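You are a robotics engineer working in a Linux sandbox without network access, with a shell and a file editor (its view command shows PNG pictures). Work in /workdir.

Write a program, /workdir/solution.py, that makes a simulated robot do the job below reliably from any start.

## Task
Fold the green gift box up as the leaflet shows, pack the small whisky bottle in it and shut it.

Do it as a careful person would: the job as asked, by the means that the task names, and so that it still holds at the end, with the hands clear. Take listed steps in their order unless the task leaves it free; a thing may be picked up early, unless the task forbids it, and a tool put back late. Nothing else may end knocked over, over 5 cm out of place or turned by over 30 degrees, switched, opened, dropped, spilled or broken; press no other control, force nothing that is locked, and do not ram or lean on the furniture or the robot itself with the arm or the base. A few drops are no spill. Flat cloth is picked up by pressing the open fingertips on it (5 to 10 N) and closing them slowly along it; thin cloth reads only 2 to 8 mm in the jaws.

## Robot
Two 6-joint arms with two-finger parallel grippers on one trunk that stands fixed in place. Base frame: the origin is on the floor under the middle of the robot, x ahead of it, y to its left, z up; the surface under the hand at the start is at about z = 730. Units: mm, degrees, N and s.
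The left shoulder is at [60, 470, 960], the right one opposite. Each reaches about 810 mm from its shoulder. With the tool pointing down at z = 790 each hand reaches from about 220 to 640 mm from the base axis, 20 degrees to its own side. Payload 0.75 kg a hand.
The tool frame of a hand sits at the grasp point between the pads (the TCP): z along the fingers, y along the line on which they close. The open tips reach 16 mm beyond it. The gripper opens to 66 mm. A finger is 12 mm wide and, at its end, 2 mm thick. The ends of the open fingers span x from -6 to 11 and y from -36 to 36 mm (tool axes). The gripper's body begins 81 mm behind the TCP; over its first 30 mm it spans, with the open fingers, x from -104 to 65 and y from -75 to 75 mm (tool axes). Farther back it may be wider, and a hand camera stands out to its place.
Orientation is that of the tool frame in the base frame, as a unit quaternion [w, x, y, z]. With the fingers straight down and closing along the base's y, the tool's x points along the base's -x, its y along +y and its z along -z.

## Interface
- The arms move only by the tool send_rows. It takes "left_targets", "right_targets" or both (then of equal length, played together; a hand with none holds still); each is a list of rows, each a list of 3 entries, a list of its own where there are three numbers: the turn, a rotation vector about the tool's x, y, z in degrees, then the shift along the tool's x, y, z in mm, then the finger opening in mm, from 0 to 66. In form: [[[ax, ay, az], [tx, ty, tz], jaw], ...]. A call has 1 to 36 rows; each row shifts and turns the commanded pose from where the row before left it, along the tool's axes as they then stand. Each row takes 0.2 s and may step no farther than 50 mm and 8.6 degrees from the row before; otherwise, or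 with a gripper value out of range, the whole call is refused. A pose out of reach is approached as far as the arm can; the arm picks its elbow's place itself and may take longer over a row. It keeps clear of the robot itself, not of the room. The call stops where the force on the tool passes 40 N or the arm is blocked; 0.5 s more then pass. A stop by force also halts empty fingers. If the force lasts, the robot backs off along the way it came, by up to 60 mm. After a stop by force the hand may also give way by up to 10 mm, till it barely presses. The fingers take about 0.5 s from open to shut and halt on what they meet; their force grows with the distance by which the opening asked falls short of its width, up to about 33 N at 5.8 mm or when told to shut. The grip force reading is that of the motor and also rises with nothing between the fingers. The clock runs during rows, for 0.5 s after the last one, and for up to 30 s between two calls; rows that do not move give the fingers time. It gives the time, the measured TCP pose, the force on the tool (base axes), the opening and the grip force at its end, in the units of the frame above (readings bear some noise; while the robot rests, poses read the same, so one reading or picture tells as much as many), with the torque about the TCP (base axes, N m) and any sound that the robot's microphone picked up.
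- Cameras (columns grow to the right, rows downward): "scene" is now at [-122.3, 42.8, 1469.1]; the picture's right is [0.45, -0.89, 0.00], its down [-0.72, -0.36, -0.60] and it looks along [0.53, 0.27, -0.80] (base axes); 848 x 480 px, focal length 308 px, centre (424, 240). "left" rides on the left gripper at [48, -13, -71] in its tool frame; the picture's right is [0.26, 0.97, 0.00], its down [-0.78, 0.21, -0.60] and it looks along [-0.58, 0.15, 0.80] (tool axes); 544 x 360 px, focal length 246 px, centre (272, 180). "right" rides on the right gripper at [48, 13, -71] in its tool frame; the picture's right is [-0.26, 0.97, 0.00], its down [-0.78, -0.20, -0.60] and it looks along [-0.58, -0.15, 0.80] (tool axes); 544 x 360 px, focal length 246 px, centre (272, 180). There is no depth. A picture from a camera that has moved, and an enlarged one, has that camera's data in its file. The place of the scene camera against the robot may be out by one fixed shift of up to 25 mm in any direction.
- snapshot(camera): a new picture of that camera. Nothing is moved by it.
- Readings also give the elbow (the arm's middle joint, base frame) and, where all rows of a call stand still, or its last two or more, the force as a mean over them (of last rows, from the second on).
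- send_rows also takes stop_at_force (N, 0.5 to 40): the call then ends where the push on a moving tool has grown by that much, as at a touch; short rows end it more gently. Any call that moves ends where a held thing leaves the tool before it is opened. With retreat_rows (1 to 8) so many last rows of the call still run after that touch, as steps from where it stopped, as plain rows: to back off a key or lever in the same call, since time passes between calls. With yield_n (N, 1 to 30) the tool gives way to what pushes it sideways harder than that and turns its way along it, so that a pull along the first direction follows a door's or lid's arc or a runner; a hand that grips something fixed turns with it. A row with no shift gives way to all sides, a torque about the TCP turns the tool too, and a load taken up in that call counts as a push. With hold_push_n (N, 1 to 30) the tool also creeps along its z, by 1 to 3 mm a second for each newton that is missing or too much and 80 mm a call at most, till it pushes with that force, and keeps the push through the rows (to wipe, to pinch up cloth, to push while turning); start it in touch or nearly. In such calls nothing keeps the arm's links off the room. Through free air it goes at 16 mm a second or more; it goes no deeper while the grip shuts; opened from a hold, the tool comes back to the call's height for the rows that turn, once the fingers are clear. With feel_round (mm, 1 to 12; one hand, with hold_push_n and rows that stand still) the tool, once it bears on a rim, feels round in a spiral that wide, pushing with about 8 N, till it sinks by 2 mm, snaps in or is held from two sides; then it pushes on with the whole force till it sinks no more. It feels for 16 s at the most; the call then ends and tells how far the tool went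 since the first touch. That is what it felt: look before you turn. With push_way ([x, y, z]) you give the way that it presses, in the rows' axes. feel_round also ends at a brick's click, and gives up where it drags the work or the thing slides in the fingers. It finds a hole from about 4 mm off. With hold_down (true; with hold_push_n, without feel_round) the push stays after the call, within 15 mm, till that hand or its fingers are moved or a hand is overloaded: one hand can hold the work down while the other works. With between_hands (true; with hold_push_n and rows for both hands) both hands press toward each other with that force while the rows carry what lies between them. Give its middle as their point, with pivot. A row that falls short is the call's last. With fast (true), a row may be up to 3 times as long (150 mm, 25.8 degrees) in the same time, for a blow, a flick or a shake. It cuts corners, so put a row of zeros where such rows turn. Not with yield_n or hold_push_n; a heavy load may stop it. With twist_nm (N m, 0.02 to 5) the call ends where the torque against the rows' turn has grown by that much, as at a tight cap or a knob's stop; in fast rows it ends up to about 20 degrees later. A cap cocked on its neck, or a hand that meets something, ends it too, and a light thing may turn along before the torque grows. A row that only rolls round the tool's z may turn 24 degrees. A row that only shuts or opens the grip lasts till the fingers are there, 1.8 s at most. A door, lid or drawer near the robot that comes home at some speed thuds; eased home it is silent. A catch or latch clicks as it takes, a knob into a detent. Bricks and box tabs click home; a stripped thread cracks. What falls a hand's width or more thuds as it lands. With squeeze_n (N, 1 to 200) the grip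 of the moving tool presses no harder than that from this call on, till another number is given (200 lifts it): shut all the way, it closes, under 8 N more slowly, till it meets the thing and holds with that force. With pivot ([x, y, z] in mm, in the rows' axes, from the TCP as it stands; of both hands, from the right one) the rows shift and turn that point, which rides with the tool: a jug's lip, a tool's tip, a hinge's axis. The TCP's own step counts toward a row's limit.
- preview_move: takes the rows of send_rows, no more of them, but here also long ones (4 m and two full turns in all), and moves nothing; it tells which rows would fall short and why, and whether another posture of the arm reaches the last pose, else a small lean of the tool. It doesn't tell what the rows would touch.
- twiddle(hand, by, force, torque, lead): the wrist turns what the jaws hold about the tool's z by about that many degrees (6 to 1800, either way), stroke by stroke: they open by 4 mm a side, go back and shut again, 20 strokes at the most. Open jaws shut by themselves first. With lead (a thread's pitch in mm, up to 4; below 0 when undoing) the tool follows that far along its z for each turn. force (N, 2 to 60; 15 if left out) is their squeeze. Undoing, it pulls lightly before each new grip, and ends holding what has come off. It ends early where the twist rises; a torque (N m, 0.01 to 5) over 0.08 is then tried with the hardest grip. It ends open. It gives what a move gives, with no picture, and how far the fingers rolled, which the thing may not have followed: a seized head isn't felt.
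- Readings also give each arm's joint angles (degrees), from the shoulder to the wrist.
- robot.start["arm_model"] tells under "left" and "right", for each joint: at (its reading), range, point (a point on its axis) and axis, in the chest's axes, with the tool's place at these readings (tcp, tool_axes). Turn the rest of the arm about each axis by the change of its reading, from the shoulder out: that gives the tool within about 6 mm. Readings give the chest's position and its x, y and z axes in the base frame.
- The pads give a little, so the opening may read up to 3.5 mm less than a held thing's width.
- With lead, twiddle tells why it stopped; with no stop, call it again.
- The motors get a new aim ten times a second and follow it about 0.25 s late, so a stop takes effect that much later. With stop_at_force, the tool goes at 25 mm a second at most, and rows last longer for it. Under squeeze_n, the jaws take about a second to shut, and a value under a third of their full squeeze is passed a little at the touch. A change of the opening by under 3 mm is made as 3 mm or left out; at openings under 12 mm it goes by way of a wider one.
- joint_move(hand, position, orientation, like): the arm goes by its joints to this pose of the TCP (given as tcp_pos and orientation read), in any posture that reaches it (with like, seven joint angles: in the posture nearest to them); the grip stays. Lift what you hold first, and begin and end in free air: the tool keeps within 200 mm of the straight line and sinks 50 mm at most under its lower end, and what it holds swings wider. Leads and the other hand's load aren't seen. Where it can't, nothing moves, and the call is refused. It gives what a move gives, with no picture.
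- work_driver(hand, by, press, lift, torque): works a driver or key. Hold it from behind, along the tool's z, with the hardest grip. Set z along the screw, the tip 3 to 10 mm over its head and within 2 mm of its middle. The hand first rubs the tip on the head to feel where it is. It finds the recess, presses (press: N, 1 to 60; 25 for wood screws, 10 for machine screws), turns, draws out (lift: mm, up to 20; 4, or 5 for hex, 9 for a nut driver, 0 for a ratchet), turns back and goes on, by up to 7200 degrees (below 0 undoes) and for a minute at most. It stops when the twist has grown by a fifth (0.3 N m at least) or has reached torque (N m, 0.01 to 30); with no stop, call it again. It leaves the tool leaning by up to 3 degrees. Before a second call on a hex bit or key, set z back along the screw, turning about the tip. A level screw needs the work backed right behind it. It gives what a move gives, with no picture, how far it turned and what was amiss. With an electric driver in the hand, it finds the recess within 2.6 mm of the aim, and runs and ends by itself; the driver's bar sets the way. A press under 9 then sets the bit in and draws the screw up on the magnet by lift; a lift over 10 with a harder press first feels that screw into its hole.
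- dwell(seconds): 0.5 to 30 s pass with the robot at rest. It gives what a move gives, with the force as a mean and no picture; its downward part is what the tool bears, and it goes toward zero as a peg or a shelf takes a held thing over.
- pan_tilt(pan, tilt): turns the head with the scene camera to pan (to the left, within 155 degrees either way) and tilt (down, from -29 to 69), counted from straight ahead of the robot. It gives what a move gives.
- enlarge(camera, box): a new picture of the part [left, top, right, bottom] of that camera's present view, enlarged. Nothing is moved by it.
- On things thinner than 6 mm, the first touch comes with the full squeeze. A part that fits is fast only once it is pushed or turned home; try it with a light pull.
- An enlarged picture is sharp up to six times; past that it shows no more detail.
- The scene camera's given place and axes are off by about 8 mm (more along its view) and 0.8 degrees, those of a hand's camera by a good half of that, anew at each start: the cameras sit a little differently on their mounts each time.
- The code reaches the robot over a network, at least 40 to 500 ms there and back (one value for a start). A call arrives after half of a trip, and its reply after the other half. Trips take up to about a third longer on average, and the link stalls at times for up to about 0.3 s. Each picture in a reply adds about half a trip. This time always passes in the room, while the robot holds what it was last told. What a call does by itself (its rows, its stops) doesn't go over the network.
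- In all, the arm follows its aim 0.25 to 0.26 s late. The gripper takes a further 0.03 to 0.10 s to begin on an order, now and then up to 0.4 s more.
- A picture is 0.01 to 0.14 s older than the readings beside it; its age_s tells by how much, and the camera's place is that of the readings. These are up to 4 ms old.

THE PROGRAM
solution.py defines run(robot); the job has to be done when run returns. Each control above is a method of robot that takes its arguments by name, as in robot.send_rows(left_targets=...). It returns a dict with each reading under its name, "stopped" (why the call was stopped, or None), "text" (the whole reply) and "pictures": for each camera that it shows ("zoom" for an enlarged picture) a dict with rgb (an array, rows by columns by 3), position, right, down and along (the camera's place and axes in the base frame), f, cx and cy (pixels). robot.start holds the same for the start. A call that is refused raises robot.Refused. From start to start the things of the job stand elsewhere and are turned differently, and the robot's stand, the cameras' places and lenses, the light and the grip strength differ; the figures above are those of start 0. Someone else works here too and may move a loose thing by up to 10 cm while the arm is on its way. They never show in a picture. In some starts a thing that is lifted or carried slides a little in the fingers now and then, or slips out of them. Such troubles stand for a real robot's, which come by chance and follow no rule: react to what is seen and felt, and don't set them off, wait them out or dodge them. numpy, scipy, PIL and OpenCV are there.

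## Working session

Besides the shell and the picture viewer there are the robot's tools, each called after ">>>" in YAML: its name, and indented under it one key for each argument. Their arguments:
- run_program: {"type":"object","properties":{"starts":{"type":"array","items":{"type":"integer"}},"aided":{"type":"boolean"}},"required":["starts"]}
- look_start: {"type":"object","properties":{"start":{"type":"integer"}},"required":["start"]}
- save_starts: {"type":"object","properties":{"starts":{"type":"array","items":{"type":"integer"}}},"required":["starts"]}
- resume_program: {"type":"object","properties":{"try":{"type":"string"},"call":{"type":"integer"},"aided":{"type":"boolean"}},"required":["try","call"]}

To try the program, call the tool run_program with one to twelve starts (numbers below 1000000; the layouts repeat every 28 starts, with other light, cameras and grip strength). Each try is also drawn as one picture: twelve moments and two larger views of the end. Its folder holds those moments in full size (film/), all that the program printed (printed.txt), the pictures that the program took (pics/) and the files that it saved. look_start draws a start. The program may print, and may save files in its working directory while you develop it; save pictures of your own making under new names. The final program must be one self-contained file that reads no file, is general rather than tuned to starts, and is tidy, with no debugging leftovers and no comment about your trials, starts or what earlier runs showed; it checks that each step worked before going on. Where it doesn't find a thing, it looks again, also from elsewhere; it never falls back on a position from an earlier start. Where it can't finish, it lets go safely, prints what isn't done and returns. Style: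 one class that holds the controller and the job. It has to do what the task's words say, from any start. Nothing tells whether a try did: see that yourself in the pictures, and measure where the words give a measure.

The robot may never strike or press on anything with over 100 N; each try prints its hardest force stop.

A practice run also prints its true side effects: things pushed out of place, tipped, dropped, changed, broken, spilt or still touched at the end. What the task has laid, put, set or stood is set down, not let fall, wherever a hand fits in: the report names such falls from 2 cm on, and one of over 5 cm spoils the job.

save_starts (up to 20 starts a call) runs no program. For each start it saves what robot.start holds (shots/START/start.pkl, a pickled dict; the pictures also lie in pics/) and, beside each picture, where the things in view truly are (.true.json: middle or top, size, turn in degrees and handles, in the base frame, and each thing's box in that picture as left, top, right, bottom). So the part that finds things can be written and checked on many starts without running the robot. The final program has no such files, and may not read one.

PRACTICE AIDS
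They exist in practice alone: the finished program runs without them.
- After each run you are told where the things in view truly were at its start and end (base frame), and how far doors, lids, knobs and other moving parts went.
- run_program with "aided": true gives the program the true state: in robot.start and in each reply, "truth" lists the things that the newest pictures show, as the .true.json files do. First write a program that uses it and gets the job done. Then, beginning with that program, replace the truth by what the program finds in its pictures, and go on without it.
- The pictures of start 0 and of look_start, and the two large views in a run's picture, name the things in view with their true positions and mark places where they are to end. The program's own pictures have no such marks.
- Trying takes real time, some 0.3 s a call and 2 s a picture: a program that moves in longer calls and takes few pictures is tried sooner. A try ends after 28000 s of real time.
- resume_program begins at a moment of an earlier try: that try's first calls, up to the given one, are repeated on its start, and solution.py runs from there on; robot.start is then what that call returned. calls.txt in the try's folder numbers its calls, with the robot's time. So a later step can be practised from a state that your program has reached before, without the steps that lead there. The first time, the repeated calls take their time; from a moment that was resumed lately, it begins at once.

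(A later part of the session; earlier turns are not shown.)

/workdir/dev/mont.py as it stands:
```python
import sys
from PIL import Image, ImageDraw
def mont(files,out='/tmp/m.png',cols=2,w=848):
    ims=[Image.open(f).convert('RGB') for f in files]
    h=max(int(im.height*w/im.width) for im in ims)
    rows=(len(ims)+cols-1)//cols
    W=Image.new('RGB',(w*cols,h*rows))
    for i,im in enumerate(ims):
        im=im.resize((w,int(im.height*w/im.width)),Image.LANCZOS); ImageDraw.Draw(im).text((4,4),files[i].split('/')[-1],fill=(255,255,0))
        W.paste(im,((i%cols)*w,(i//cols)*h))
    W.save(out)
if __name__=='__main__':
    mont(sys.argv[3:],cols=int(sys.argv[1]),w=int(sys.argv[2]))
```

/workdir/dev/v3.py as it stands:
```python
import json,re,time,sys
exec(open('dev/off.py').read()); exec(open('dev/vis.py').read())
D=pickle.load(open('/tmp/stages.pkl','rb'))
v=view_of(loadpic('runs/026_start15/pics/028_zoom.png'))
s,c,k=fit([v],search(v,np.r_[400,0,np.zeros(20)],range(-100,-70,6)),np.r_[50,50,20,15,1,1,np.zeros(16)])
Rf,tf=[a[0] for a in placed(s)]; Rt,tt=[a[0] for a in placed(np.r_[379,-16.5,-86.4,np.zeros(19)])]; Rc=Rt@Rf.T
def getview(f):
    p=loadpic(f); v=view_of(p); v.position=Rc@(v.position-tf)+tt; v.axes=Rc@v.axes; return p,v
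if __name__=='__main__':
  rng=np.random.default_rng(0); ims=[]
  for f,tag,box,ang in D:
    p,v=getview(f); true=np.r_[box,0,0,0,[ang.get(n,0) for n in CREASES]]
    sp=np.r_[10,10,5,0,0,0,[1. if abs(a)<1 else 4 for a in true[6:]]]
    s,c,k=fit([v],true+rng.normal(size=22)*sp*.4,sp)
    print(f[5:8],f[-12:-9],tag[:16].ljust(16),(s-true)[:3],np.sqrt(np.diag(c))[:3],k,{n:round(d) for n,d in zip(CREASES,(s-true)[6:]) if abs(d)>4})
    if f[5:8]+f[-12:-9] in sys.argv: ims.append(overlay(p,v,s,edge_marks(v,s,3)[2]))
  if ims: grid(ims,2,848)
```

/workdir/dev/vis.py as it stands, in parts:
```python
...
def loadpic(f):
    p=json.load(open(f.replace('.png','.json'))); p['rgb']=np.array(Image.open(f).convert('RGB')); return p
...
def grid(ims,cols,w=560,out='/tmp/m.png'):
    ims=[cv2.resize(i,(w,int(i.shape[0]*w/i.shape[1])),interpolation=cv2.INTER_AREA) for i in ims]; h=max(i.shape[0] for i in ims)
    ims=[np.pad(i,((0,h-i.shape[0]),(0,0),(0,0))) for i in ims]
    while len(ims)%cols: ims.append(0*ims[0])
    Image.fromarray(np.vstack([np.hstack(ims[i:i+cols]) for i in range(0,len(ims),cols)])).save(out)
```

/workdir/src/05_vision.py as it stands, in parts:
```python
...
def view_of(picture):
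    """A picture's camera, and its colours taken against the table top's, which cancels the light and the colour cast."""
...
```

```bash
cd /workdir && cat src/50_sides* src/60_lid* src/70_job* src/99_run* dev/devbase.py build.sh
```

```text
    # ---------------------------------------------------------------- ears and side walls

    def fold_flap(self, hand, crease, outward, inward, axes, sweep, gap):
        """Sweeps a flap round its crease with one finger and pinches it toward the panel it hangs on till `gap` is left.

        `sweep` lists that finger's places along `outward` (the flat flap) and `inward` (the way it folds)."""
        def place(out, ahead, jaw=None):
            jaw = jaw or max(ahead + 9, 14.)
            return dict(position=crease + out * outward + (ahead - jaw / 2) * inward, jaw=jaw)

        start = place(*sweep[0])["position"]
        self.approach(hand, start - 70 * axes[:, 2] + 50 * UP, axes, 14., start - 35 * axes[:, 2] + 10 * UP, start)
        self.play({hand: self.route(hand, *[dict(place(*point), speed=7.) for point in sweep[1:]])}, free=False)
        self.settle(hand)
        out, ahead = sweep[-1]
        self.play({hand: self.route(hand, *[place(out, ahead + f * (gap - .8 - ahead), (ahead + 9) * (1 - f) + f * gap)
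                                            for f in (.25, .5, .75, 1, 1, 1)])}, free=False)
        self.play({hand: self.route(hand, dict(place(out, ahead), speed=4.), dict(place(22, ahead), speed=8.))}, free=False)

    def fold_ears(self, hand, holder, gap):
        """Folds in the ears on one side. The finger follows each ear's end, which would else jam on it."""
        side = SIDE[hand]
        sweep = [(22, -42), (26, -32), (33, -18), (36, -5), (33, 8), (28, 19), (17, 29), (0, 33), (-20, 32)]
        self.hold(holder, -147 * side, 0, self.aimed(28, 90 - 90 * side), jaw=66., watch=True)
        for wall, end in ("front", -1), ("back", 1):
            if self.crease[f"{hand} {wall} ear"] < SQUARE[0]:
                self.check_held()
                crease = self.spot(wall, side * 78.4, end * 67.2, 0, self.crease) - self.way(0, end * CARD / 2, 0)
                self.fold_flap(hand, crease, self.way(side, 0, 0), self.way(0, -end, 0), self.aimed(54, 90 + 90 * side),
                               sweep, gap)
                self.crease[f"{hand} {wall} ear"] = 87
                self.withdraw(hand, (side * 28, 0, 50), (side * 10, 0, 20))
        self.withdraw(holder, (-side * 10, 0, 40))

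    def roll_side(self, hand, holder):
        """Raises a side flap with one finger and rolls it in over the ears, while the other finger backs the outer wall."""
        def place(x, z, tilt=0., jaw=0., push=0.):
            """Path entry with the inner finger's tip at (x, z); as it comes upright, the hand leans away from the lid."""
            axes = turn(self.way(0, side * tilt, 0)) @ self.aimed(np.interp(tilt, [6, 21, 45], [30, 17, 3]), 90)
            across = self.way(side * np.cos(np.radians(tilt)), 0, -np.sin(np.radians(tilt)))
            return self.at(side * x, -5, z) + across * jaw / 2, axes, jaw, push * UP

        def raising(angle):
            flap, back = (np.array([np.cos(a), np.sin(a)]) for a in np.radians([angle, max(angle, 61)]))
            return place(*[80.8, .8] + 87.8 * flap - np.interp(angle, [17, 60], [24, 16]) * back + back[::-1] * [3, -3], 48)

        side, outer = SIDE[hand], self.crease[f"{hand} outer"]
        down = self.pinch_front(holder)
        if self.crease[f"{hand} top"] + self.crease[f"{hand} inner"] < 45 or outer < 25:
            lift = 44 if outer < 25 else 0
            self.go(holder, down + lift * UP, speed=6.)
            begin = max(outer - 15, 17)
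            under, axes = raising(begin)[:2]
            self.approach(hand, under + self.way(side * 65, 0, 100), axes, 0., under + self.way(side * 16, 0, 3))
            self.go(hand, under, speed=6., free=False)
            path = [raising(angle) for angle in np.arange(begin, 91, 6)] + [place(75, 73, 48, 14), place(66, 69, 48, 26)]
        else:                                                       # the flap is curled already and has sprung back
            start, axes, jaw, _ = place(88, 64, 45, 50)
            self.approach(hand, start + self.way(side * 45, 0, 80), axes, jaw, start)
            path = [place(78, 65, 45, 47), place(67, 65, 45, 42)]
        self.go(holder, down, push=-3 * UP, speed=6.)
        self.play({hand: path + [place(*entry) for entry in (
            (57, 62, 45, 37), (54, 58, 39, 38), (52, 54, 33, 38), (50, 49.5, 27, 37), (49, 45, 21, 36, -1),
            (49, 40.5, 16, 35, -2), (49.5, 36, 12, 34, -2), (50.5, 32, 9, 33, -3), (51, 28, 6, 33, -3), (52, 23, 3, 32, -3),
            (54, 18, 0, 31, -3), (56, 14, 0, 29, -3), (58, 12, 0, 27, -3), (59, 12, 0, 26, -3))]})
        self.bear(hand, -UP, within=2.)
        self.crease.update({f"{hand} {name}": 90 for name in ("outer", "top", "inner")})
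        clicks = self.clicks
        for _ in range(4):                                          # pinch the double wall, then push its tab into the slot
            self.play({hand: [place(x, 12) for x in (74, 76, 78, 78, 78)]}, free=False)
            self.play({hand: [place(78, z, 0, 0, push) for z, push in ((12, 0), (12, 0), (11, -3), (9, -6), (8, -9), (7, -9))]},
                      squeeze_n=6)
            self.play({hand: [place(78, 8)] * 3 + [place(62, 12, 0, 24)] * 3}, free=False, squeeze_n=200)
            if self.clicks > clicks:
                self.latched.add(hand)
                break
        self.withdraw(hand, (0, -23, 40), (side * 50, -10, 30))
        self.release(holder, (-side * 10, 0, 40), (-side * 30, 0, 40))

    # ---------------------------------------------------------------- lid

    def on_lid(self, x, along, out, angle):
        """Point `along` mm from the lid's crease and `out` mm off its outer face."""
        return self.spot("lid", x, 93 + along, out, {"back": self.crease["back"], "lid": angle})

    def fold_wing(self, hand, holder, gap):
        """Folds a wing in while the other hand holds the lid upright and presses the box on the table through it."""
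        side, upright = SIDE[hand], 90 - self.crease["back"]
        grip, axes = self.on_lid(side * 28, 86, -CARD / 2, self.crease["lid"]), self.aimed(35, 90 - side * 90)
        self.pinch(holder, grip, axes, (-side * 55, 0, 78), watch=True)
        self.go(holder, self.on_lid(side * 28, 86, -CARD / 2, upright), push=-12 * UP, speed=5.)
        self.crease["lid"] = upright
        self.check_held()
        sweep = [(23, -12), (23, -1), (22, 5), (19, 11), (14, 17), (7, 21), (-2, 22), (-14, 20)]
        self.fold_flap(hand, self.on_lid(side * 72.6, 58, -CARD / 2, upright), self.way(side, 0, 0), self.way(0, -1, 0),
                       self.aimed(62, 90 + 90 * side), sweep, gap)
        self.crease[f"{hand} wing"] = 87
        self.withdraw(hand, (side * 25, 0, 8), (side * 40, 0, 30))
        self.go(holder, push=-UP)
        self.release(holder, (-side * 20, 0, 30), (-side * 40, 0, 45))

    def fold_tuck(self, peak, back):
        """Takes the tuck flap by its edge, bends it forward to `peak` and the lid back, so that the bottle can go in."""
        def place(lid, tuck, force=0.):
            point = self.spot("tuck", 28, 218, -CARD / 2, {"back": self.crease["back"], "lid": lid, "tuck": tuck})
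            axes = turn(self.way(lid + tuck, 0, 0)) @ self.aimed(np.interp(lid + tuck, [0, 28], [27, 5]), 180)
            return point, axes, 0., force * unit(self.at(28, 51, 20) - point)

        hand, begin = "right", (self.crease["lid"], self.crease["tuck"], 0)
        self.pinch("left", self.at(-78.4, -8, 26), self.aimed(48, 90), (-30, -50, 75), (0, -20, 35), watch=True)
        self.check_held()
        grip, axes = place(*begin)[:2]
        self.pinch(hand, grip, axes, self.local(grip - 60 * axes[:, 2]) - self.local(grip))
        stages = [(begin[0] + 4, 22, 1), (-15, 60, 2.5), (-45, peak - 10, 3.5), (back, peak, 3.5)]
        stages = [begin] + [stage for stage in stages if stage[1] > begin[1] + 8]
        self.play({hand: [place(*entry) for a, b in zip(stages, stages[1:]) for entry in np.linspace(a, b, 7)[1:]]}, free=False)
        rest = .47 * back, .54 * peak, 0
        self.play({hand: [place(*entry) for entry in np.linspace(stages[-1], rest, 9)[1:]]}, free=False)
        self.crease.update(lid=rest[0], tuck=rest[1])
        self.release(hand, (3, -10, 22), (20, -25, 30))
        self.release("left", (0, -20, 35), (-40, -30, 40))

    def shut_lid(self):
        """Swings the lid down under one finger while the other steers the tuck flap in behind the front wall."""
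        def swinging(lid, off=0.):
            """Path entry with the rear finger behind the lid's top."""
            axes = self.aimed(np.interp(lid, [-15, 45], [28, 0]), 180)
            tip = self.on_lid(0, 99.3, 1 + off, lid) + self.way(*turn([max(lid, 0), 0, 0]) @ [0, 0, -13])
            return tip + self.way(0, -28, 0), axes, 56., np.zeros(3)

        def steering(lid, tuck, force=0., off=0.):
            """Path entry with one fingertip on the lid and the other on the tuck flap."""
            angles = {"back": self.crease["back"], "lid": lid, "tuck": tuck}
            upper, lower = self.on_lid(0, 78, 1, lid), self.spot("tuck", 0, 213, 1.5 + off, angles)
            across = self.local(upper) - self.local(lower)
            axes = turn(self.way(np.degrees(np.arctan2(across[2], across[1])), 0, 0)) @ self.aimed(0, 180)
            push = self.way(*fold(angles)["tuck"][0][:, 2]) * force - np.interp(lid, [57, 70], [2, 4.5]) * UP
            return (upper + lower) / 2, axes, np.linalg.norm(across) - 1.5, push

        hand, rest = "right", self.crease["tuck"]
        start, axes, jaw, _ = swinging(self.crease["lid"], 8)
        self.approach(hand, start - 80 * axes[:, 2], axes, jaw, start, watch=True)
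        self.play({hand: [swinging(lid) for lid in np.linspace(self.crease["lid"], 54, 16)]}, free=False)
        self.crease["lid"] = 56
        self.check_held()
        self.hold("left", -6, 59, self.aimed(36, -28, 180), jaw=0., force=10., height=0.)
        path = self.line(hand, *steering(57, rest, 0, 4)[:3], speed=6., ease=False)
        path += [steering(*entry) for entry in np.linspace((58, rest, 0), (61, 112, 3), 12)]
        path += [steering(lid, np.interp(lid, [68, 78], [112, 104]), 3) for lid in range(63, 79, 2)]
        self.play({hand: path}, free=False)
        self.bear(hand, -UP, within=2.)
        _, axes, jaw, push = self.line(hand, push=self.arm[hand].push)[-1]
        tilt, path = np.degrees(np.arccos(-axes[2, 2])), []
        for f, lid in zip(np.r_[np.linspace(.1, 1, 10), 1, 1, 1, 1], np.r_[np.linspace(77, 83, 10), 86, 89, 91, 92]):
            across = turn([tilt * (1 - f), 0, 0])                   # the front finger rolls off as the rear one presses home
            position = self.on_lid(0, 78 + 8 * f, 1, lid) - self.way(*across[:, 1]) * (jaw + 10 * f) / 2
            path.append((position, turn(self.way(tilt * (1 - f), 0, 0)) @ self.aimed(0, 180), jaw + 10 * f,
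                         push * max(1 - 2 * f, 0) + min(2 * f, 1) * (push[2] - (lid - 77) / 5) * UP))
        self.play({hand: path}, free=False)
        self.crease.update(lid=90, tuck=90)
        self.withdraw(hand, (0, -8, 35), (0, -20, 40))
        self.withdraw("left", (-12, 15, 25), (-30, 10, 50))

    # ---------------------------------------------------------------- the job

    def ensure(self, what, step, look, done, tries=4):
        """Repeats a step, which is told the number of the attempt, until a look afterwards shows it done."""
        for attempt in range(tries):
            if done():
                break
            try:
                step(attempt)
            except (Failed, self.robot.Refused) as trouble:
                print(f"{what}: {trouble}")
                self.let_go()
            look()
        if not done():
            raise Failed(f"{what} did not come right")

    def bring(self, wanted, step, also=(), hands=(), tries=4):
        """Repeats a step until the creases in `wanted` rest within their ranges; those in `also` are measured with them."""
        ranges = {name: SWEEP[name.split()[-1]] for name in (*wanted, *also)}
        self.ensure(" and ".join(wanted), step, lambda: self.locate(ranges, hands),
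                    lambda: all(low <= self.crease[name] <= high for name, (low, high) in wanted.items()), tries)

    def prepare(self):
        """Measures the robot, lays the bottle by and slides the blank to where both hands can work on it."""
        self.call("pan_tilt", pan=-5, tilt=55)
        self.stand_aside(*HANDS)
        self.locate()
        self.calibrate(190)
        self.find_bottle()
        self.place = work_spot(self.overview, self.bottle)
        self.ensure("laying the bottle by", lambda _: self.lay_by(), self.find_bottle,
                    lambda: self.bottle[4] and np.linalg.norm(self.bottle[:3] - self.siding()) < 20)
        self.stand_aside("left")
        self.locate()
        self.ensure("placing the blank", lambda _: self.place_blank(), self.locate,
                    lambda: np.linalg.norm(self.box[:2] - self.place) < 7 and abs(wrap(self.box[2] + 90)) < 4, 9)
        self.stand_aside(*HANDS)
        self.locate()
        self.calibrate(110)

    def raise_walls(self):
        self.bring({"front": SQUARE}, lambda n: self.fold_front(162 + 3 * n), ["left front ear", "right front ear"])
        self.bring({"back": (28, 110)}, lambda _: self.lift_back(), ["lid", "front"])
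        self.bring({"back": SQUARE}, lambda n: self.bend_back(160 + 3 * n), ["lid", "front", "left back ear", "right back ear"])

    def fold_all_ears(self):
        self.slide_box([EASY_PLACE[0], self.place[1]])
        for hand, holder in HANDS[::-1], HANDS:
            self.bring({f"{hand} {wall} ear": SQUARE for wall in ("front", "back")},
                       lambda n: self.fold_ears(hand, holder, 10. - 2 * n), ["front", "back"])

    def roll_sides(self):
        for hand, holder in HANDS[::-1], HANDS:
            names = [f"{hand} {name}" for name in ("outer", "top", "inner")]
            self.ensure(f"the {hand} side wall", lambda _: self.roll_side(hand, holder),
                        lambda: self.locate({name: SWEEP[name.split()[-1]] for name in names}),
                        lambda: hand in self.latched and self.crease[names[0]] > 78)
            self.crease.update(dict.fromkeys(names + [f"{hand} front ear", f"{hand} back ear", "front", "back"], 90))

    def fold_lid_flaps(self):
        self.slide_box(EASY_PLACE)
        self.locate({"lid": SWEEP["lid"]}, HANDS)
        for hand, holder in HANDS[::-1], HANDS:
            self.bring({f"{hand} wing": SQUARE}, lambda n: self.fold_wing(hand, holder, 9. - 2 * n), ["lid"], HANDS)
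        self.bring({"lid": (-55, -22), "tuck": (42, 80)}, lambda n: self.fold_tuck(106 + 4 * n, -70), hands=HANDS)

    def pack(self):
        def look():
            self.locate()
            match, self.bottle = fit_bottle([self.seen], np.r_[self.at(0, 0, 15 + CARD), self.bottle[3], 90])
            self.packed = match > BOTTLE_SEEN and (np.abs(self.local(self.bottle[:3])[:2]) < [9, 22]).all()

        self.ensure("packing the bottle", lambda _: self.pack_bottle(), look, lambda: self.packed)

    def shut(self):
        self.bring({"lid": (85, 100)}, lambda _: self.shut_lid(), ["tuck"], HANDS)

    def run(self):
        steps = {"make room": self.prepare, "raise the front and back walls": self.raise_walls,
                 "fold the ears in": self.fold_all_ears, "roll the side walls in": self.roll_sides,
                 "fold the wings and the tuck flap": self.fold_lid_flaps, "pack the bottle": self.pack, "shut the lid": self.shut}
        try:
            for name in list(steps):
                steps[name]()
                del steps[name]
            print("The box is folded, packed and shut.")
        except (Failed, self.robot.Refused) as trouble:
            print(f"Stopped: {trouble}. Not done: {', '.join(steps)}.")
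            self.let_go()


def run(robot):
    GiftBoxJob(robot).run()


import pickle, builtins, time
np.set_printoptions(precision=1,suppress=True,linewidth=200)
_LOG=open('log.txt','w')
def print(*a,**k): builtins.print(*a,**k,file=_LOG,flush=True)
L,R='left','right'
def _name(t): return t['name'][15:].replace(' wall top',' top').replace(' wall','').replace(' lid wing',' wing').replace(' flap','')
def _short(n): return n if ' ' not in n else ''.join(w[0] for w in n.split())
class Dev(GiftBoxJob):
    ncall=0; shift=np.zeros(3); _old={}
    def call(s,control,**a):
        r=super().call(control,**a); s.ncall+=1
        for l in r.get('text','').split('\n'):
            if any(w in l for w in('sound','click','thud','short','heard','crack','slid','clear')): print('  !!',s.ncall,l[:160])
        if r.get('stopped'): print('  !! stopped',s.ncall,r['stopped'][:160])
        return r
    def angles(s): return {_name(t):t['now'] for t in s.now.get('truth',[]) if 'now' in t and 'gift' in t['name']}
    def thing(s,word):
        for t in s.now.get('truth',[]):
            if t['name'].endswith(word): return (*t['centre'],t['yaw'],t['tilt'])
    def brief(s,*keys):
        o=s.angles(); old=s._old; s._old={**old,**o}
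        return ' '.join(f'{_short(k)}={v:.0f}' for k,v in sorted(o.items()) if k in keys or abs(v-old.get(k,0))>2)
    def truepose(s):
        a=s.angles(); pl=fold(a); A=[];B=[]
        for t in s.now.get('truth',[]):
            if 'now' in t and 'gift' in t['name']:
                n=_name(t); p=PANELS[n][0]; ok=True
                while p!='floor': ok&=p in a; p=PANELS[p][0]
                if ok: A.append((pl[n][0]@[*PANELS[n][1],.8]+pl[n][1])[:2]); B.append(t['pivot'][:2])
        if len(A)<3: return np.full(3,np.nan)
        A=np.array(A)@[1,1j];B=np.array(B)@[1,1j]
        y=np.angle(((B-B.mean())*(A-A.mean()).conj()).sum()); c=B.mean()-np.exp(1j*y)*A.mean()
        return np.array([c.real,c.imag,np.degrees(y)])
    def locate(s,ranges=None,hands=()):
        n=s.ncall; m=super().locate(ranges,hands); a=s.angles(); e=s.box-s.truepose(); e[2]=wrap(e[2])
        print(f'#{s.ncall} box',s.box,'err',e,*[f'{_short(k)}:{s.crease[k]:.0f}/{a.get(k,np.nan):.0f}' for k in ranges or()],'|',s.brief(),f'({s.ncall-n} looks)' if s.ncall-n>1+len(hands) else ''); return m
    def effort(self, hand):
        arm = self.arm[hand]; tip, _, points, spins = self.chain(hand, arm.q + arm.offset); levers = cross(spins, tip - points)
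        return arm.push - np.linalg.solve(levers.T * np.radians(GIVE) @ levers / 1000, self.miss(hand))
    def find_bottle(s):
        n=s.ncall; super().find_bottle(); t=s.thing('bottle'); print(f'#{s.ncall} bottle',s.bottle,'true',t,f'({s.ncall-n} calls)' if s.ncall-n>4 else '')
    VERBOSE=()
    def play(s,paths,*a,**k):
        import sys; f=sys._getframe(); names=[]
        while f: names.append(f.f_code.co_name); f=f.f_back
        loud=[n for n in names if n in s.VERBOSE] and not {'approach','withdraw'}&set(names)
        super().play(paths,*a,**k)
        if loud:
            for h in paths: s.show(h,' '.join(n for n in names[1:3] if n[0]!='<')+' '+s.brief())
    def ensure(s,what,step,look,done,tries=4):
        def logged(n):
            print(f'#{s.ncall} == {what} {n}'); s.save(f'{s.ncall}',False); step(n)
        super().ensure(what,logged,look,done,tries)
    def stages(s,first='prepare',last='shut'):
        S=['prepare','raise_walls','fold_all_ears','roll_sides','fold_lid_flaps','pack','shut']
        try:
            for n in S[S.index(first):S.index(last)+1]: getattr(s,n)()
            print('END OK',s.ncall,'t',s.now.get('time'),{_short(k):round(v) for k,v in s._old.items()})
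        except (Failed,s.robot.Refused) as e: print('END FAILED',n,e); s.let_go()
        s.save('end',False)
    def adjust(s):
        r=super().adjust(); print('cal',s.box,[len(b) for _,b in s.sightings],'rms max',np.sqrt((r.fun[36:].reshape(-1,6)**2).mean(1)).max().round(1),*[e[:6].round(1).tolist() for e in list(s.errors.values())[:2]]); return r
    def peek(s,tag="",P=None,w=190):
        s.look('scene',s.at(0,0,30) if P is None else P,w); print(f'#{s.ncall}',tag,s.brief())
    def show(s,h,tag=''):
        R=turn([0,0,s.box[2]])
        print(f'#{s.ncall}',tag,h[0],'at',s.local(s.pose(h)[0]),'miss',s.miss(h)@R,'E',s.effort(h)@R,'w',s.now[h+'_grip_width'])
    def save(s,name,tell=True):
        d={k:v for k,v in s.__dict__.items() if k not in('robot',)}; d['now']={k:v for k,v in s.now.items() if k!='pictures'}
        for k in('overview','seen'): d[k]=SimpleNamespace(**{a:b for a,b in vars(d[k]).items() if np.size(b[0] if isinstance(b,tuple) else b)<99})
        pickle.dump(d,open(f'state_{name}.pkl','wb')); tell and print('saved',name,'at call',s.ncall,'t',s.now.get('time'))
    @classmethod
    def load(cls,robot,path):
        s=cls.__new__(cls); s.__dict__.update(pickle.load(open(path,'rb'))); s.robot=robot; s.now.update(robot.start); return s
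def quiet(j):
    j.call('pan_tilt',pan=-120,tilt=-20); j.call('snapshot',camera='scene')
#!/bin/bash
# ./build.sh dev/exp.py  -> solution.py with dev helpers;  ./build.sh final -> clean program
cd /workdir
if [ "$1" = final ]; then cat src/*.py > solution.py; else cat $(ls src/*.py | grep -v 99_) dev/devbase.py "$@" > solution.py; fi
python3 -m py_compile solution.py
```

```bash
cd /workdir && cat runs/047_start26/log.txt | cut -c1-200; ls runs/047_start26/pics | tail -30; cat runs/047_start26/calls.txt | tail -32 | cut -c1-150
```

```text
#4 box [ 447.1 -128.2 -179.5] err [-18.5   4.7  -0.3] |  (2 looks)
#28 box [ 447.1 -128.1 -179.5] err [-18.5   4.7  -0.2] |  
cal [ 466.2 -135.4 -179.2] [11] rms max 0.9 [-0.3, 0.0, -0.6, 2.8, -0.6, 2.5] [0.5, 0.3, -0.4, -1.2, -0.2, -0.2]
#33 bottle [490.9 168.2 796.   84.3   0. ] true (488.0, 171.0, 796.0, 177.0, 0) 
#33 == laying the bottle by 0
#39 set_jaw grasp  l at [ -27.6 -303.7  114.3] miss [ 1.5 -0.5 -0.7] E [-0.8  0.5  0.1] w 23.5
#40 lay_bottle lay_by  l at [  24.  -358.8  114. ] miss [ 3.   1.4 -1. ] E [-1.  -0.1  0.5] w 23.5
#41 set_jaw lay_bottle  l at [  20.8 -360.8  114.2] miss [-0.2 -0.6 -0.8] E [ 0.2 -0.   0.8] w 49.6
#42 go lay_bottle  l at [  24.6 -357.3  118.2] miss [ 1.6 -1.2 -1. ] E [-0.7  0.5  0. ] w 49.6
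#43 settle lay_bottle  l at [  23.5 -356.2  118.9] miss [ 0.5 -0.  -0.3] E [-0.2  0.   0.1] w 49.6
#44 set_jaw grasp  l at [  23.4 -356.   118.7] miss [ 0.4  0.1 -0.4] E [-0.1 -0.1  0.2] w 23.5
#45 lay_bottle lay_by  l at [  76.5 -241.7   10.3] miss [-2.1 -0.3  1.9] E [ 0.3 -0.  -0.9] w 23.5
#46 set_jaw lay_bottle  l at [  75.2 -240.7    9.6] miss [-3.4  0.6  1.2] E [ 1.1 -0.8 -0.1] w 43.7
#47 go lay_bottle  l at [  88.4 -215.3   93.9] miss [-3.3 -1.  -4.5] E [ 1.6 -0.3  3.1] w 43.7
laying the bottle by: the bottle is not to be seen
END FAILED prepare the bottle is not to be seen
070_left.json
070_left.png
073_left.json
073_left.png
075_right.json
075_right.png
077_zoom.json
077_zoom.png
078_left.json
078_left.png
081_scene.json
081_scene.png
083_zoom.json
083_zoom.png
084_left.json
084_left.png
087_scene.json
087_scene.png
089_zoom.json
089_zoom.png
090_left.json
090_left.png
093_left.json
093_left.png
095_right.json
095_right.png
097_zoom.json
097_zoom.png
098_left.json
098_left.png
50 111.4 s enlarge
51 111.7 s snapshot
52 115.7 s send_rows
53 115.9 s snapshot
54 119.5 s send_rows
55 119.7 s enlarge
56 120.1 s snapshot
57 123.9 s send_rows
58 124.1 s snapshot
59 125.7 s send_rows
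60 125.9 s snapshot
61 129.4 s send_rows
62 129.6 s enlarge
63 130.0 s snapshot
64 133.7 s send_rows
65 133.9 s snapshot
66 137.4 s send_rows
67 137.6 s enlarge
68 137.9 s snapshot
69 141.8 s send_rows
70 142.1 s snapshot
71 145.7 s send_rows
72 145.8 s enlarge
73 146.2 s snapshot
74 150.0 s send_rows
75 150.2 s snapshot
76 151.8 s send_rows
77 152.0 s snapshot
78 155.5 s send_rows
79 155.8 s enlarge
80 156.1 s snapshot
81 159.8 s send_rows
```

```bash
cd /workdir && sed -n '/placing/,$p' runs/047_start9/log.txt | cut -c1-170; echo; sed -n '/placing/,$p' runs/047_start4/log.txt | cut -c1-170
```

```text
#73 == placing the blank 0
#79 go hold  r at [33.8 22.1  3.9] miss [-1.1 -0.4 -0.2] E [ 1.   0.7 -9.8] w 12.4
#81 drag place_blank  r at [142.3 -20.5   4.4] miss [ 3.5 -5.6  0.2] E [-0.9  0.5 -8.9] w 12.7
#85 box [415.4  30.8  29.7] err [-4.9 -0.3 -0.2] |  
#85 == placing the blank 1
#91 go hold  l at [ -0.7 124.9   5.5] miss [-0.4  0.9  1.4] E [  0.2  -3.  -13. ] w 12.4
#97 go hold  r at [ -2.4 -41.3   4.4] miss [-2.7 -1.3  0.3] E [  3.5   1.6 -11.8] w 12.4
#99 drag place_blank  l at [75.  82.   5.6] miss [-0.4 -0.8  1.4] E [  0.2  -0.4 -10.5] w 12.7
#99 drag place_blank  r at [-71.1  -1.6   4.4] miss [-5.  -1.4  0.2] E [  5.8   3.3 -14.3] w 12.7
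#109 box [426.9  15.3   4.1] err [-4.8  0.1 -0. ] |  (4 looks)
#109 == placing the blank 2
#112 go hold  l at [-28.3 120.8   5.4] miss [-1.   1.5  1.3] E [  1.9  -3.  -13.1] w 12.4
#115 go hold  r at [ 26.4 -37.4   4.4] miss [-0.9 -2.   0.3] E [  1.8   2.1 -11. ] w 12.4
#117 drag place_blank  l at [ 15.3 127.7   5.4] miss [ 1.3 -0.5  1.2] E [-0.3  0.1 -9.7] w 12.7
#117 drag place_blank  r at [-56.6 -23.3   4.2] miss [ 5.3 -6.1  0.1] E [  0.3   3.3 -11.2] w 13.0
#127 box [419.2  18.6 -14.3] err [-5.1  0.  -0.3] |  (4 looks)
#127 == placing the blank 3
#131 go hold  l at [-47.1 112.8   5.5] miss [-2.2  2.2  1.4] E [  3.9  -3.2 -14.4] w 12.4
#137 go hold  r at [ 43.4 -29.5   4.6] miss [-1.5 -2.9  0.5] E [  1.7   3.8 -12.1] w 12.4
#139 drag place_blank  l at [-20.7 129.6   5.9] miss [4.6 4.  1.7] E [ -0.7  -1.1 -10.3] w 12.4
#139 drag place_blank  r at [-43.2 -41.5   4.5] miss [-4.5 -3.6  0.4] E [  2.3   5.9 -14.1] w 12.7
#146 box [394.6  28.3 -36.4] err [-5.2  0.1 -0.2] |  
#146 == placing the blank 4
#150 go hold  l at [-75.7  79.4   5.7] miss [-2.5  0.4  1.6] E [  4.6  -1.5 -14.6] w 12.4
#152 go hold  r at [72.1  3.4  4.5] miss [-1.1 -1.6  0.3] E [  0.2   2.2 -10.6] w 12.4
#154 drag place_blank  l at [-32.4 118.    5.4] miss [1.8 1.8 1.3] E [-0.4 -0.4 -9.7] w 12.4
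#154 drag place_blank  r at [ -1.8 -49.1   4.2] miss [ 5.1 -3.6  0.1] E [ -1.7   5.4 -13.3] w 12.7
#161 box [373.4  45.4 -72. ] err [-5.1  0.  -0.1] |  
#161 == placing the blank 5
#163 go hold  l at [-82.8  53.2   5.4] miss [-1.8 -1.7  1.2] E [  3.7   1.5 -13.4] w 12.4
#167 go hold  r at [81.6 27.7  4.7] miss [ 0.6 -1.4  0.5] E [ -1.3   1.9 -10.9] w 12.4
#169 drag place_blank  l at [-88.7  73.6   5.5] miss [-1.2  4.6  1.4] E [  1.1  -0.8 -10.7] w 12.7
#169 drag place_blank  r at [59.  -7.5  4.7] miss [ 0.4 -1.9  0.5] E [ -1.6   2.1 -11.3] w 12.4
#176 box [360.4  67.1 -89.7] err [-4.7 -0.2 -0.1] |  
#178 box [360.3  67.1 -89.7] err [-6.5 -0.2 -1. ] |  
#203 box [360.3  67.1 -89.7] err [-6.5 -0.2 -1. ] |  
cal [362.6  68.7 -89.6] [10, 11] rms max 0.9 [0.8, 0.2, 0.1, -2.7, 0.6, -2.1] [-0.4, 0.1, -0.3, 2.1, 0.5, 0.8]
END OK 204 t 379.1 {'rw': 0, 'tuck': 0, 'lid': 0, 'rbe': 0, 'lfe': 0, 'back': 0, 'ri': 0, 'rt': 0, 'ro': 0, 'rfe': 0, 'front': 0, 'lo': 0, 'lw': 0, 'lt': 0, 'li': 0, 'lbe

#94 == placing the blank 0
#100 go hold  r at [ 1.6 40.2  4.4] miss [ 1.6 -1.8  0.3] E [ -2.2   2.6 -12.1] w 12.4
#102 drag place_blank  r at [-44.1  93.6   4.3] miss [3.5 0.9 0.2] E [ -1.7   1.2 -10.6] w 12.4
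#106 box [356.8 -48.8 -72.5] err [-3.5 -0.2  0.3] |  
#106 == placing the blank 1
#112 go hold  l at [-83.   54.1   4.6] miss [-1.9 -0.4  0.5] E [  2.8   0.7 -11.6] w 12.1
#118 go hold  r at [84.  26.8  3.8] miss [ 3.  -2.7 -0.3] E [ -2.7   3.4 -12.3] w 12.4
#120 drag place_blank  l at [-81.6  86.4   4.9] miss [-2.9  4.2  0.7] E [  2.7  -0.2 -11.3] w 12.4
#120 drag place_blank  r at [69.7  8.6  4.1] miss [ 1.4 -1.   0. ] E [ -1.4   1.6 -10.8] w 12.4
#127 box [360.4 -31.3 -87.5] err [-3.6 -0.4  0.3] |  
#129 box [360.3 -31.4 -87.5] err [-3.  -0.3 -0. ] |  
#153 box [360.4 -31.4 -87.5] err [-3.  -0.4 -0. ] |  
cal [361.6 -31.8 -87.5] [11, 11] rms max 1.1 [-0.7, 0.1, -0.6, 2.6, 1.7, -2.3] [0.6, -0.1, 0.3, -1.4, -0.0, -4.1]
END OK 154 t 306.3 {'ri': 0, 'rfe': 0, 'rt': 0, 'ro': 0, 'lw': 0, 'lbe': 0, 'li': 0, 'lt': 0, 'lo': 0, 'lid': 0, 'tuck': 0, 'back': 0, 'lfe': 0, 'rw': 0, 'front': 0, 'rbe
```

```bash
cd /workdir && ls runs/047_start26/pics/*.png | sed -n '16,24p'; python3 dev/mont.py 3 560 runs/047_start26/pics/048_scene.png runs/047_start26/pics/050_zoom.png runs/047_start26/pics/051_left.png runs/047_start26/pics/053_scene.png runs/047_start26/pics/055_zoom.png runs/047_start26/pics/056_left.png; cat dev/v8.py; cat dev/off.py dev/vis.py
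```

```text
runs/047_start26/pics/037_zoom.png
runs/047_start26/pics/038_scene.png
runs/047_start26/pics/039_scene.png
runs/047_start26/pics/041_zoom.png
runs/047_start26/pics/042_left.png
runs/047_start26/pics/061_scene.png
runs/047_start26/pics/063_zoom.png
runs/047_start26/pics/064_left.png
runs/047_start26/pics/067_scene.png
exec(open('dev/v3.py').read().split("if __name__")[0])
def draw(p,v,pose):
    im=p['rgb'].copy()
    for P in bottle_parts(pose): cv2.polylines(im,[np.round(cv2.convexHull(np.float32(project(v,P)))*8).astype(np.int32)],True,(0,255,255),1,cv2.LINE_AA,3)
    return im
if __name__=='__main__':
  ims=[]
  for n in (0,3,9,10,22,26):
    d=f'runs/046_start{n}'; st=pickle.load(open(d+'/state_cal.pkl','rb')); e=st['errors']['scene']
    def gv(f):
        p=loadpic(f); v=view_of(p); v.position=v.position+e[:3]; v.axes=turn(e[3:])@v.axes; return p,v
    p,v=gv(sorted(glob.glob(d+'/pics/*scene.png'))[-1]); t=time.time(); b=search_bottle([v]); t=time.time()-t
    w=work_spot(v,b); print(n,round(t,1),b,w); im=draw(p,v,b)
    room = np.array([(-108, -140), (-40, -320), (100, -320), (240, -80), (240, 90), (205, 310), (-40, 320), (-108, 140)])
    cv2.polylines(im,[np.int32(project(v,np.c_[room+w,np.full(8,730)]))],True,(255,0,255),1); ims.append(im[60:340,150:700])
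  grid(ims,3,560)
# offline access to the controller
import pickle,glob,types,numpy as np
exec(''.join(open(f).read() for f in sorted(glob.glob('/workdir/src/*.py')) if '99_' not in f))
np.set_printoptions(precision=1,suppress=True,linewidth=200)
def offline(n=15):
    r=types.SimpleNamespace(start=pickle.load(open(f'/workdir/shots/{n}/start.pkl','rb')))
    return GiftBoxJob(r)
from PIL import Image
def loadpic(f):
    p=json.load(open(f.replace('.png','.json'))); p['rgb']=np.array(Image.open(f).convert('RGB')); return p
def overlay(p,v,state=None,marks=None,scale=1):
    im=cv2.resize(p['rgb'],None,fx=scale,fy=scale,interpolation=cv2.INTER_CUBIC).copy()
    if state is not None:
        for f in faces(placed(state)): cv2.polylines(im,[np.round(np.clip((project(v,f)+.5)*scale-.5,-5000,5000)*8).astype(np.int32)],True,(255,255,0),1,cv2.LINE_AA,3)
    if marks is not None:
        for q in marks: cv2.circle(im,tuple(np.round((q+.5)*scale-.5).astype(int).tolist()),1,(255,0,255),-1)
    return im
def votes(v): return np.uint8(np.dstack([v.vote<0,v.vote>0,v.vote==0])*200)
def grid(ims,cols,w=560,out='/tmp/m.png'):
    ims=[cv2.resize(i,(w,int(i.shape[0]*w/i.shape[1])),interpolation=cv2.INTER_AREA) for i in ims]; h=max(i.shape[0] for i in ims)
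    ims=[np.pad(i,((0,h-i.shape[0]),(0,0),(0,0))) for i in ims]
    while len(ims)%cols: ims.append(0*ims[0])
    Image.fromarray(np.vstack([np.hstack(ims[i:i+cols]) for i in range(0,len(ims),cols)])).save(out)Traceback (most recent call last):
  File "/workdir/dev/mont.py", line 13, in <module>
    mont(sys.argv[3:],cols=int(sys.argv[1]),w=int(sys.argv[2]))
    ~~~~^^^^^^^^^^^^^^^^^^^^^^^^^^^^^^^^^^^^^^^^^^^^^^^^^^^^^^^
  File "/workdir/dev/mont.py", line 4, in mont
    ims=[Image.open(f).convert('RGB') for f in files]
         ~~~~~~~~~~^^^
    fp = builtins.open(filename, "rb")
FileNotFoundError: [Errno 2] No such file or directory: 'runs/047_start26/pics/048_scene.png'
```

View /tmp/m.png

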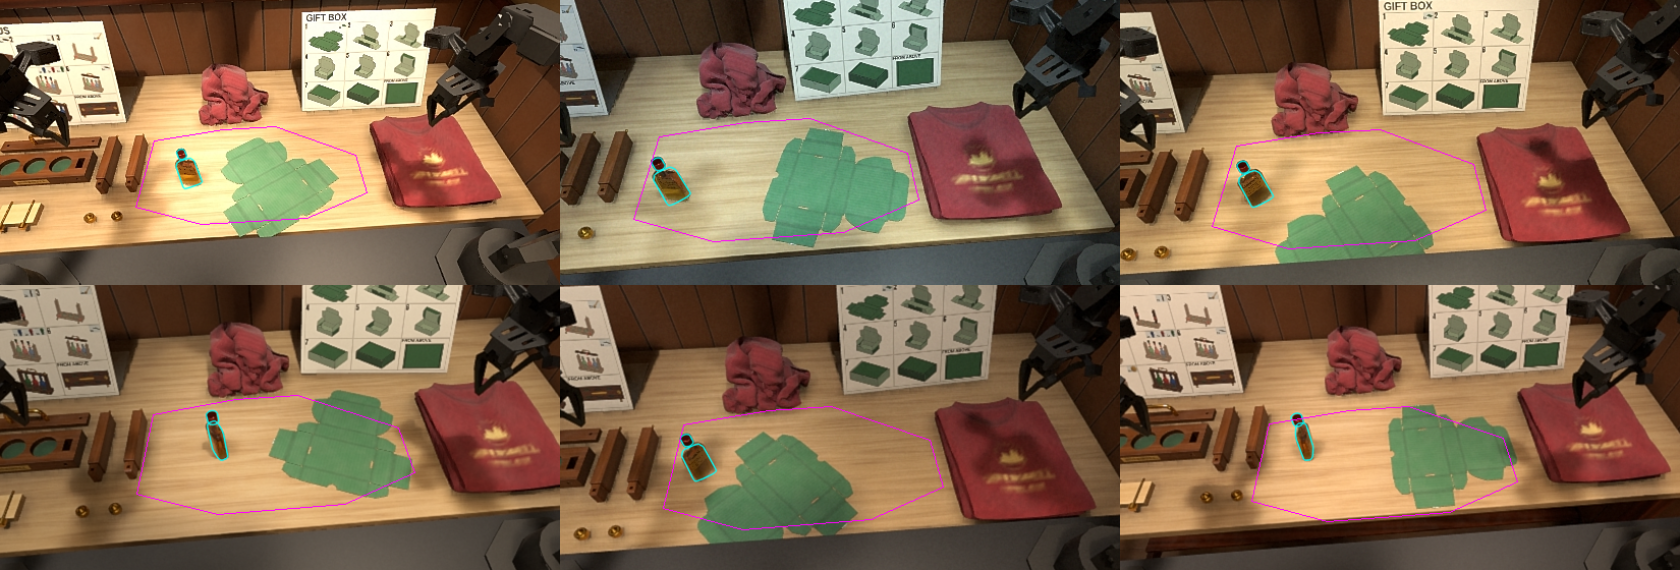

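```bash
cd /workdir/runs/047_start26/pics && python3 ../../../dev/mont.py 3 560 061_scene.png 063_zoom.png 064_left.png 067_scene.png 069_zoom.png 070_left.png
```

```text
(no output)
```

View /tmp/m.png

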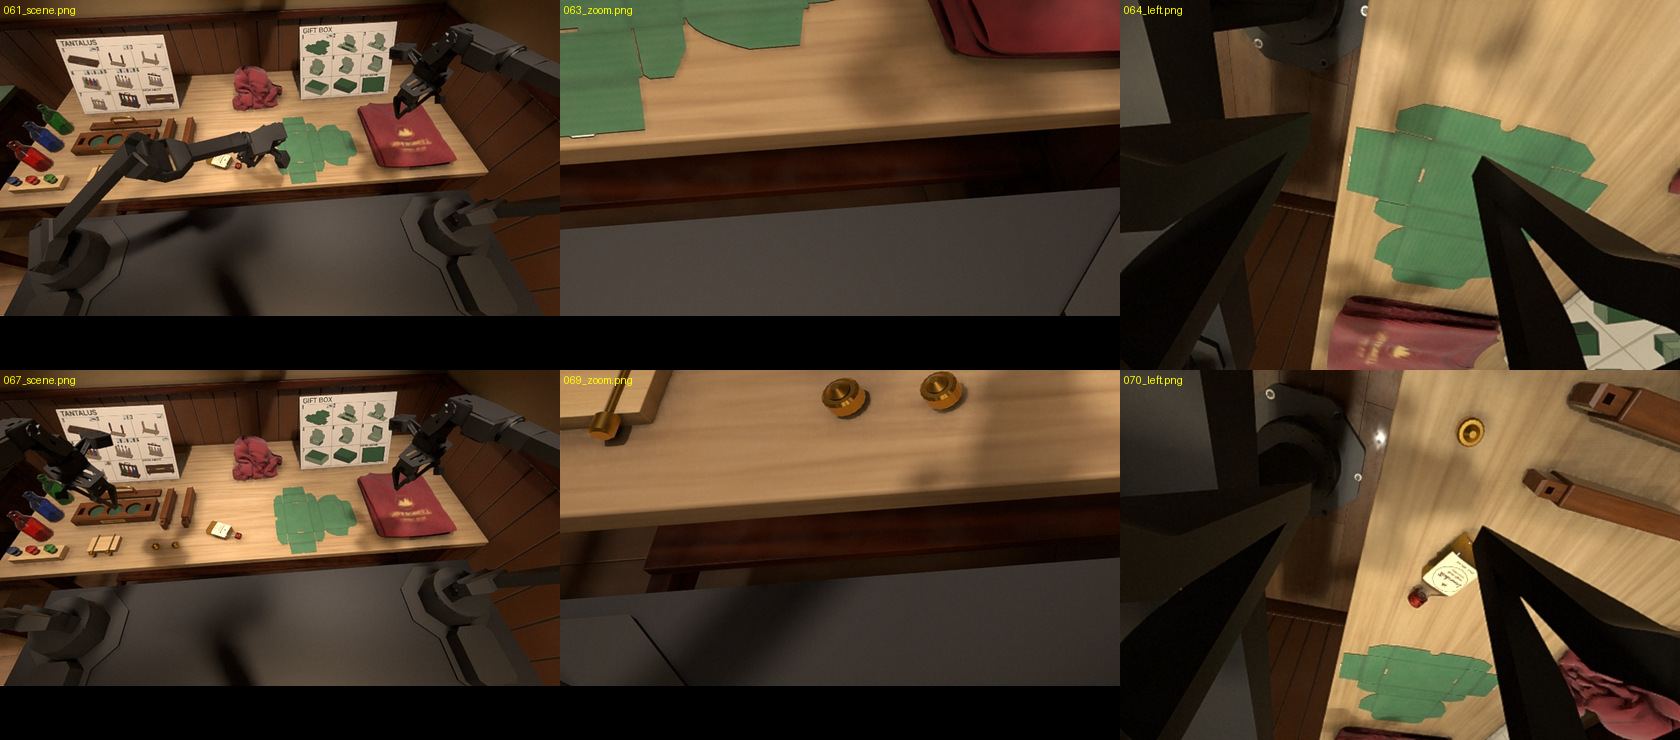

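```bash
cd /workdir && cat > /tmp/t.py <<'EOF'
exec(open('/workdir/dev/off.py').read()); import json; exec(open('/workdir/dev/vis.py').read())
ims=[]
for f,box in (('runs/047_start26/pics/067_scene.png',(290,200,390,280)),('runs/047_start26/pics/070_left.png',(250,130,400,250)),('runs/047_start26/pics/093_left.png',(0,0,544,360))):
    p=loadpic(f); v=view_of(p); x0,y0,x1,y1=box
    for im in (p['rgb'],np.uint8(np.dstack([v.amber,v.red,0*v.red])*255),np.uint8(np.clip(np.dstack([v.bright/2,v.greener+.5,v.yellower+.5]),0,1)*255)):
        ims.append(cv2.resize(im[y0:y1,x0:x1],(500,400),interpolation=cv2.INTER_CUBIC))
grid(ims,3,500)
EOF
python3 /tmp/t.py; grep bottle runs/047_start9/log.txt runs/047_start4/log.txt | grep -v ' l at' | cut -c1-170
```

```text
runs/047_start9/log.txt:#36 bottle [394.7 292.1 796.   50.7   0. ] true (399.0, 293.0, 796.0, 137.0, 0) (7 calls)
runs/047_start9/log.txt:#36 == laying the bottle by 0
runs/047_start9/log.txt:#52 bottle [405.5 203.7 745.  247.   90. ] true (410.0, 204.0, 744.0, 157.0, 90) 
runs/047_start9/log.txt:#71 bottle [546.1 295.6 745.  270.   90. ] true (552.0, 297.0, 744.0, -179.0, 90) 
runs/047_start4/log.txt:#36 bottle [403.  123.4 796.  -20.5   0. ] true (407.0, 124.0, 796.0, -108.0, 0) (7 calls)
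runs/047_start4/log.txt:#36 == laying the bottle by 0
runs/047_start4/log.txt:#57 bottle [408.9 148.2 745.  246.4  90. ] true (413.0, 149.0, 744.0, -24.0, 90) 
runs/047_start4/log.txt:laying the bottle by: the bottle is not in the hand
runs/047_start4/log.txt:#71 bottle [483.5 160.1 745.  237.5  90. ] true (488.0, 161.0, 744.0, -32.0, 90) 
runs/047_start4/log.txt:#71 == laying the bottle by 1
runs/047_start4/log.txt:#92 bottle [548.3 200.7 745.  269.8  90. ] true (551.0, 201.0, 744.0, 0.0, 90) 
```

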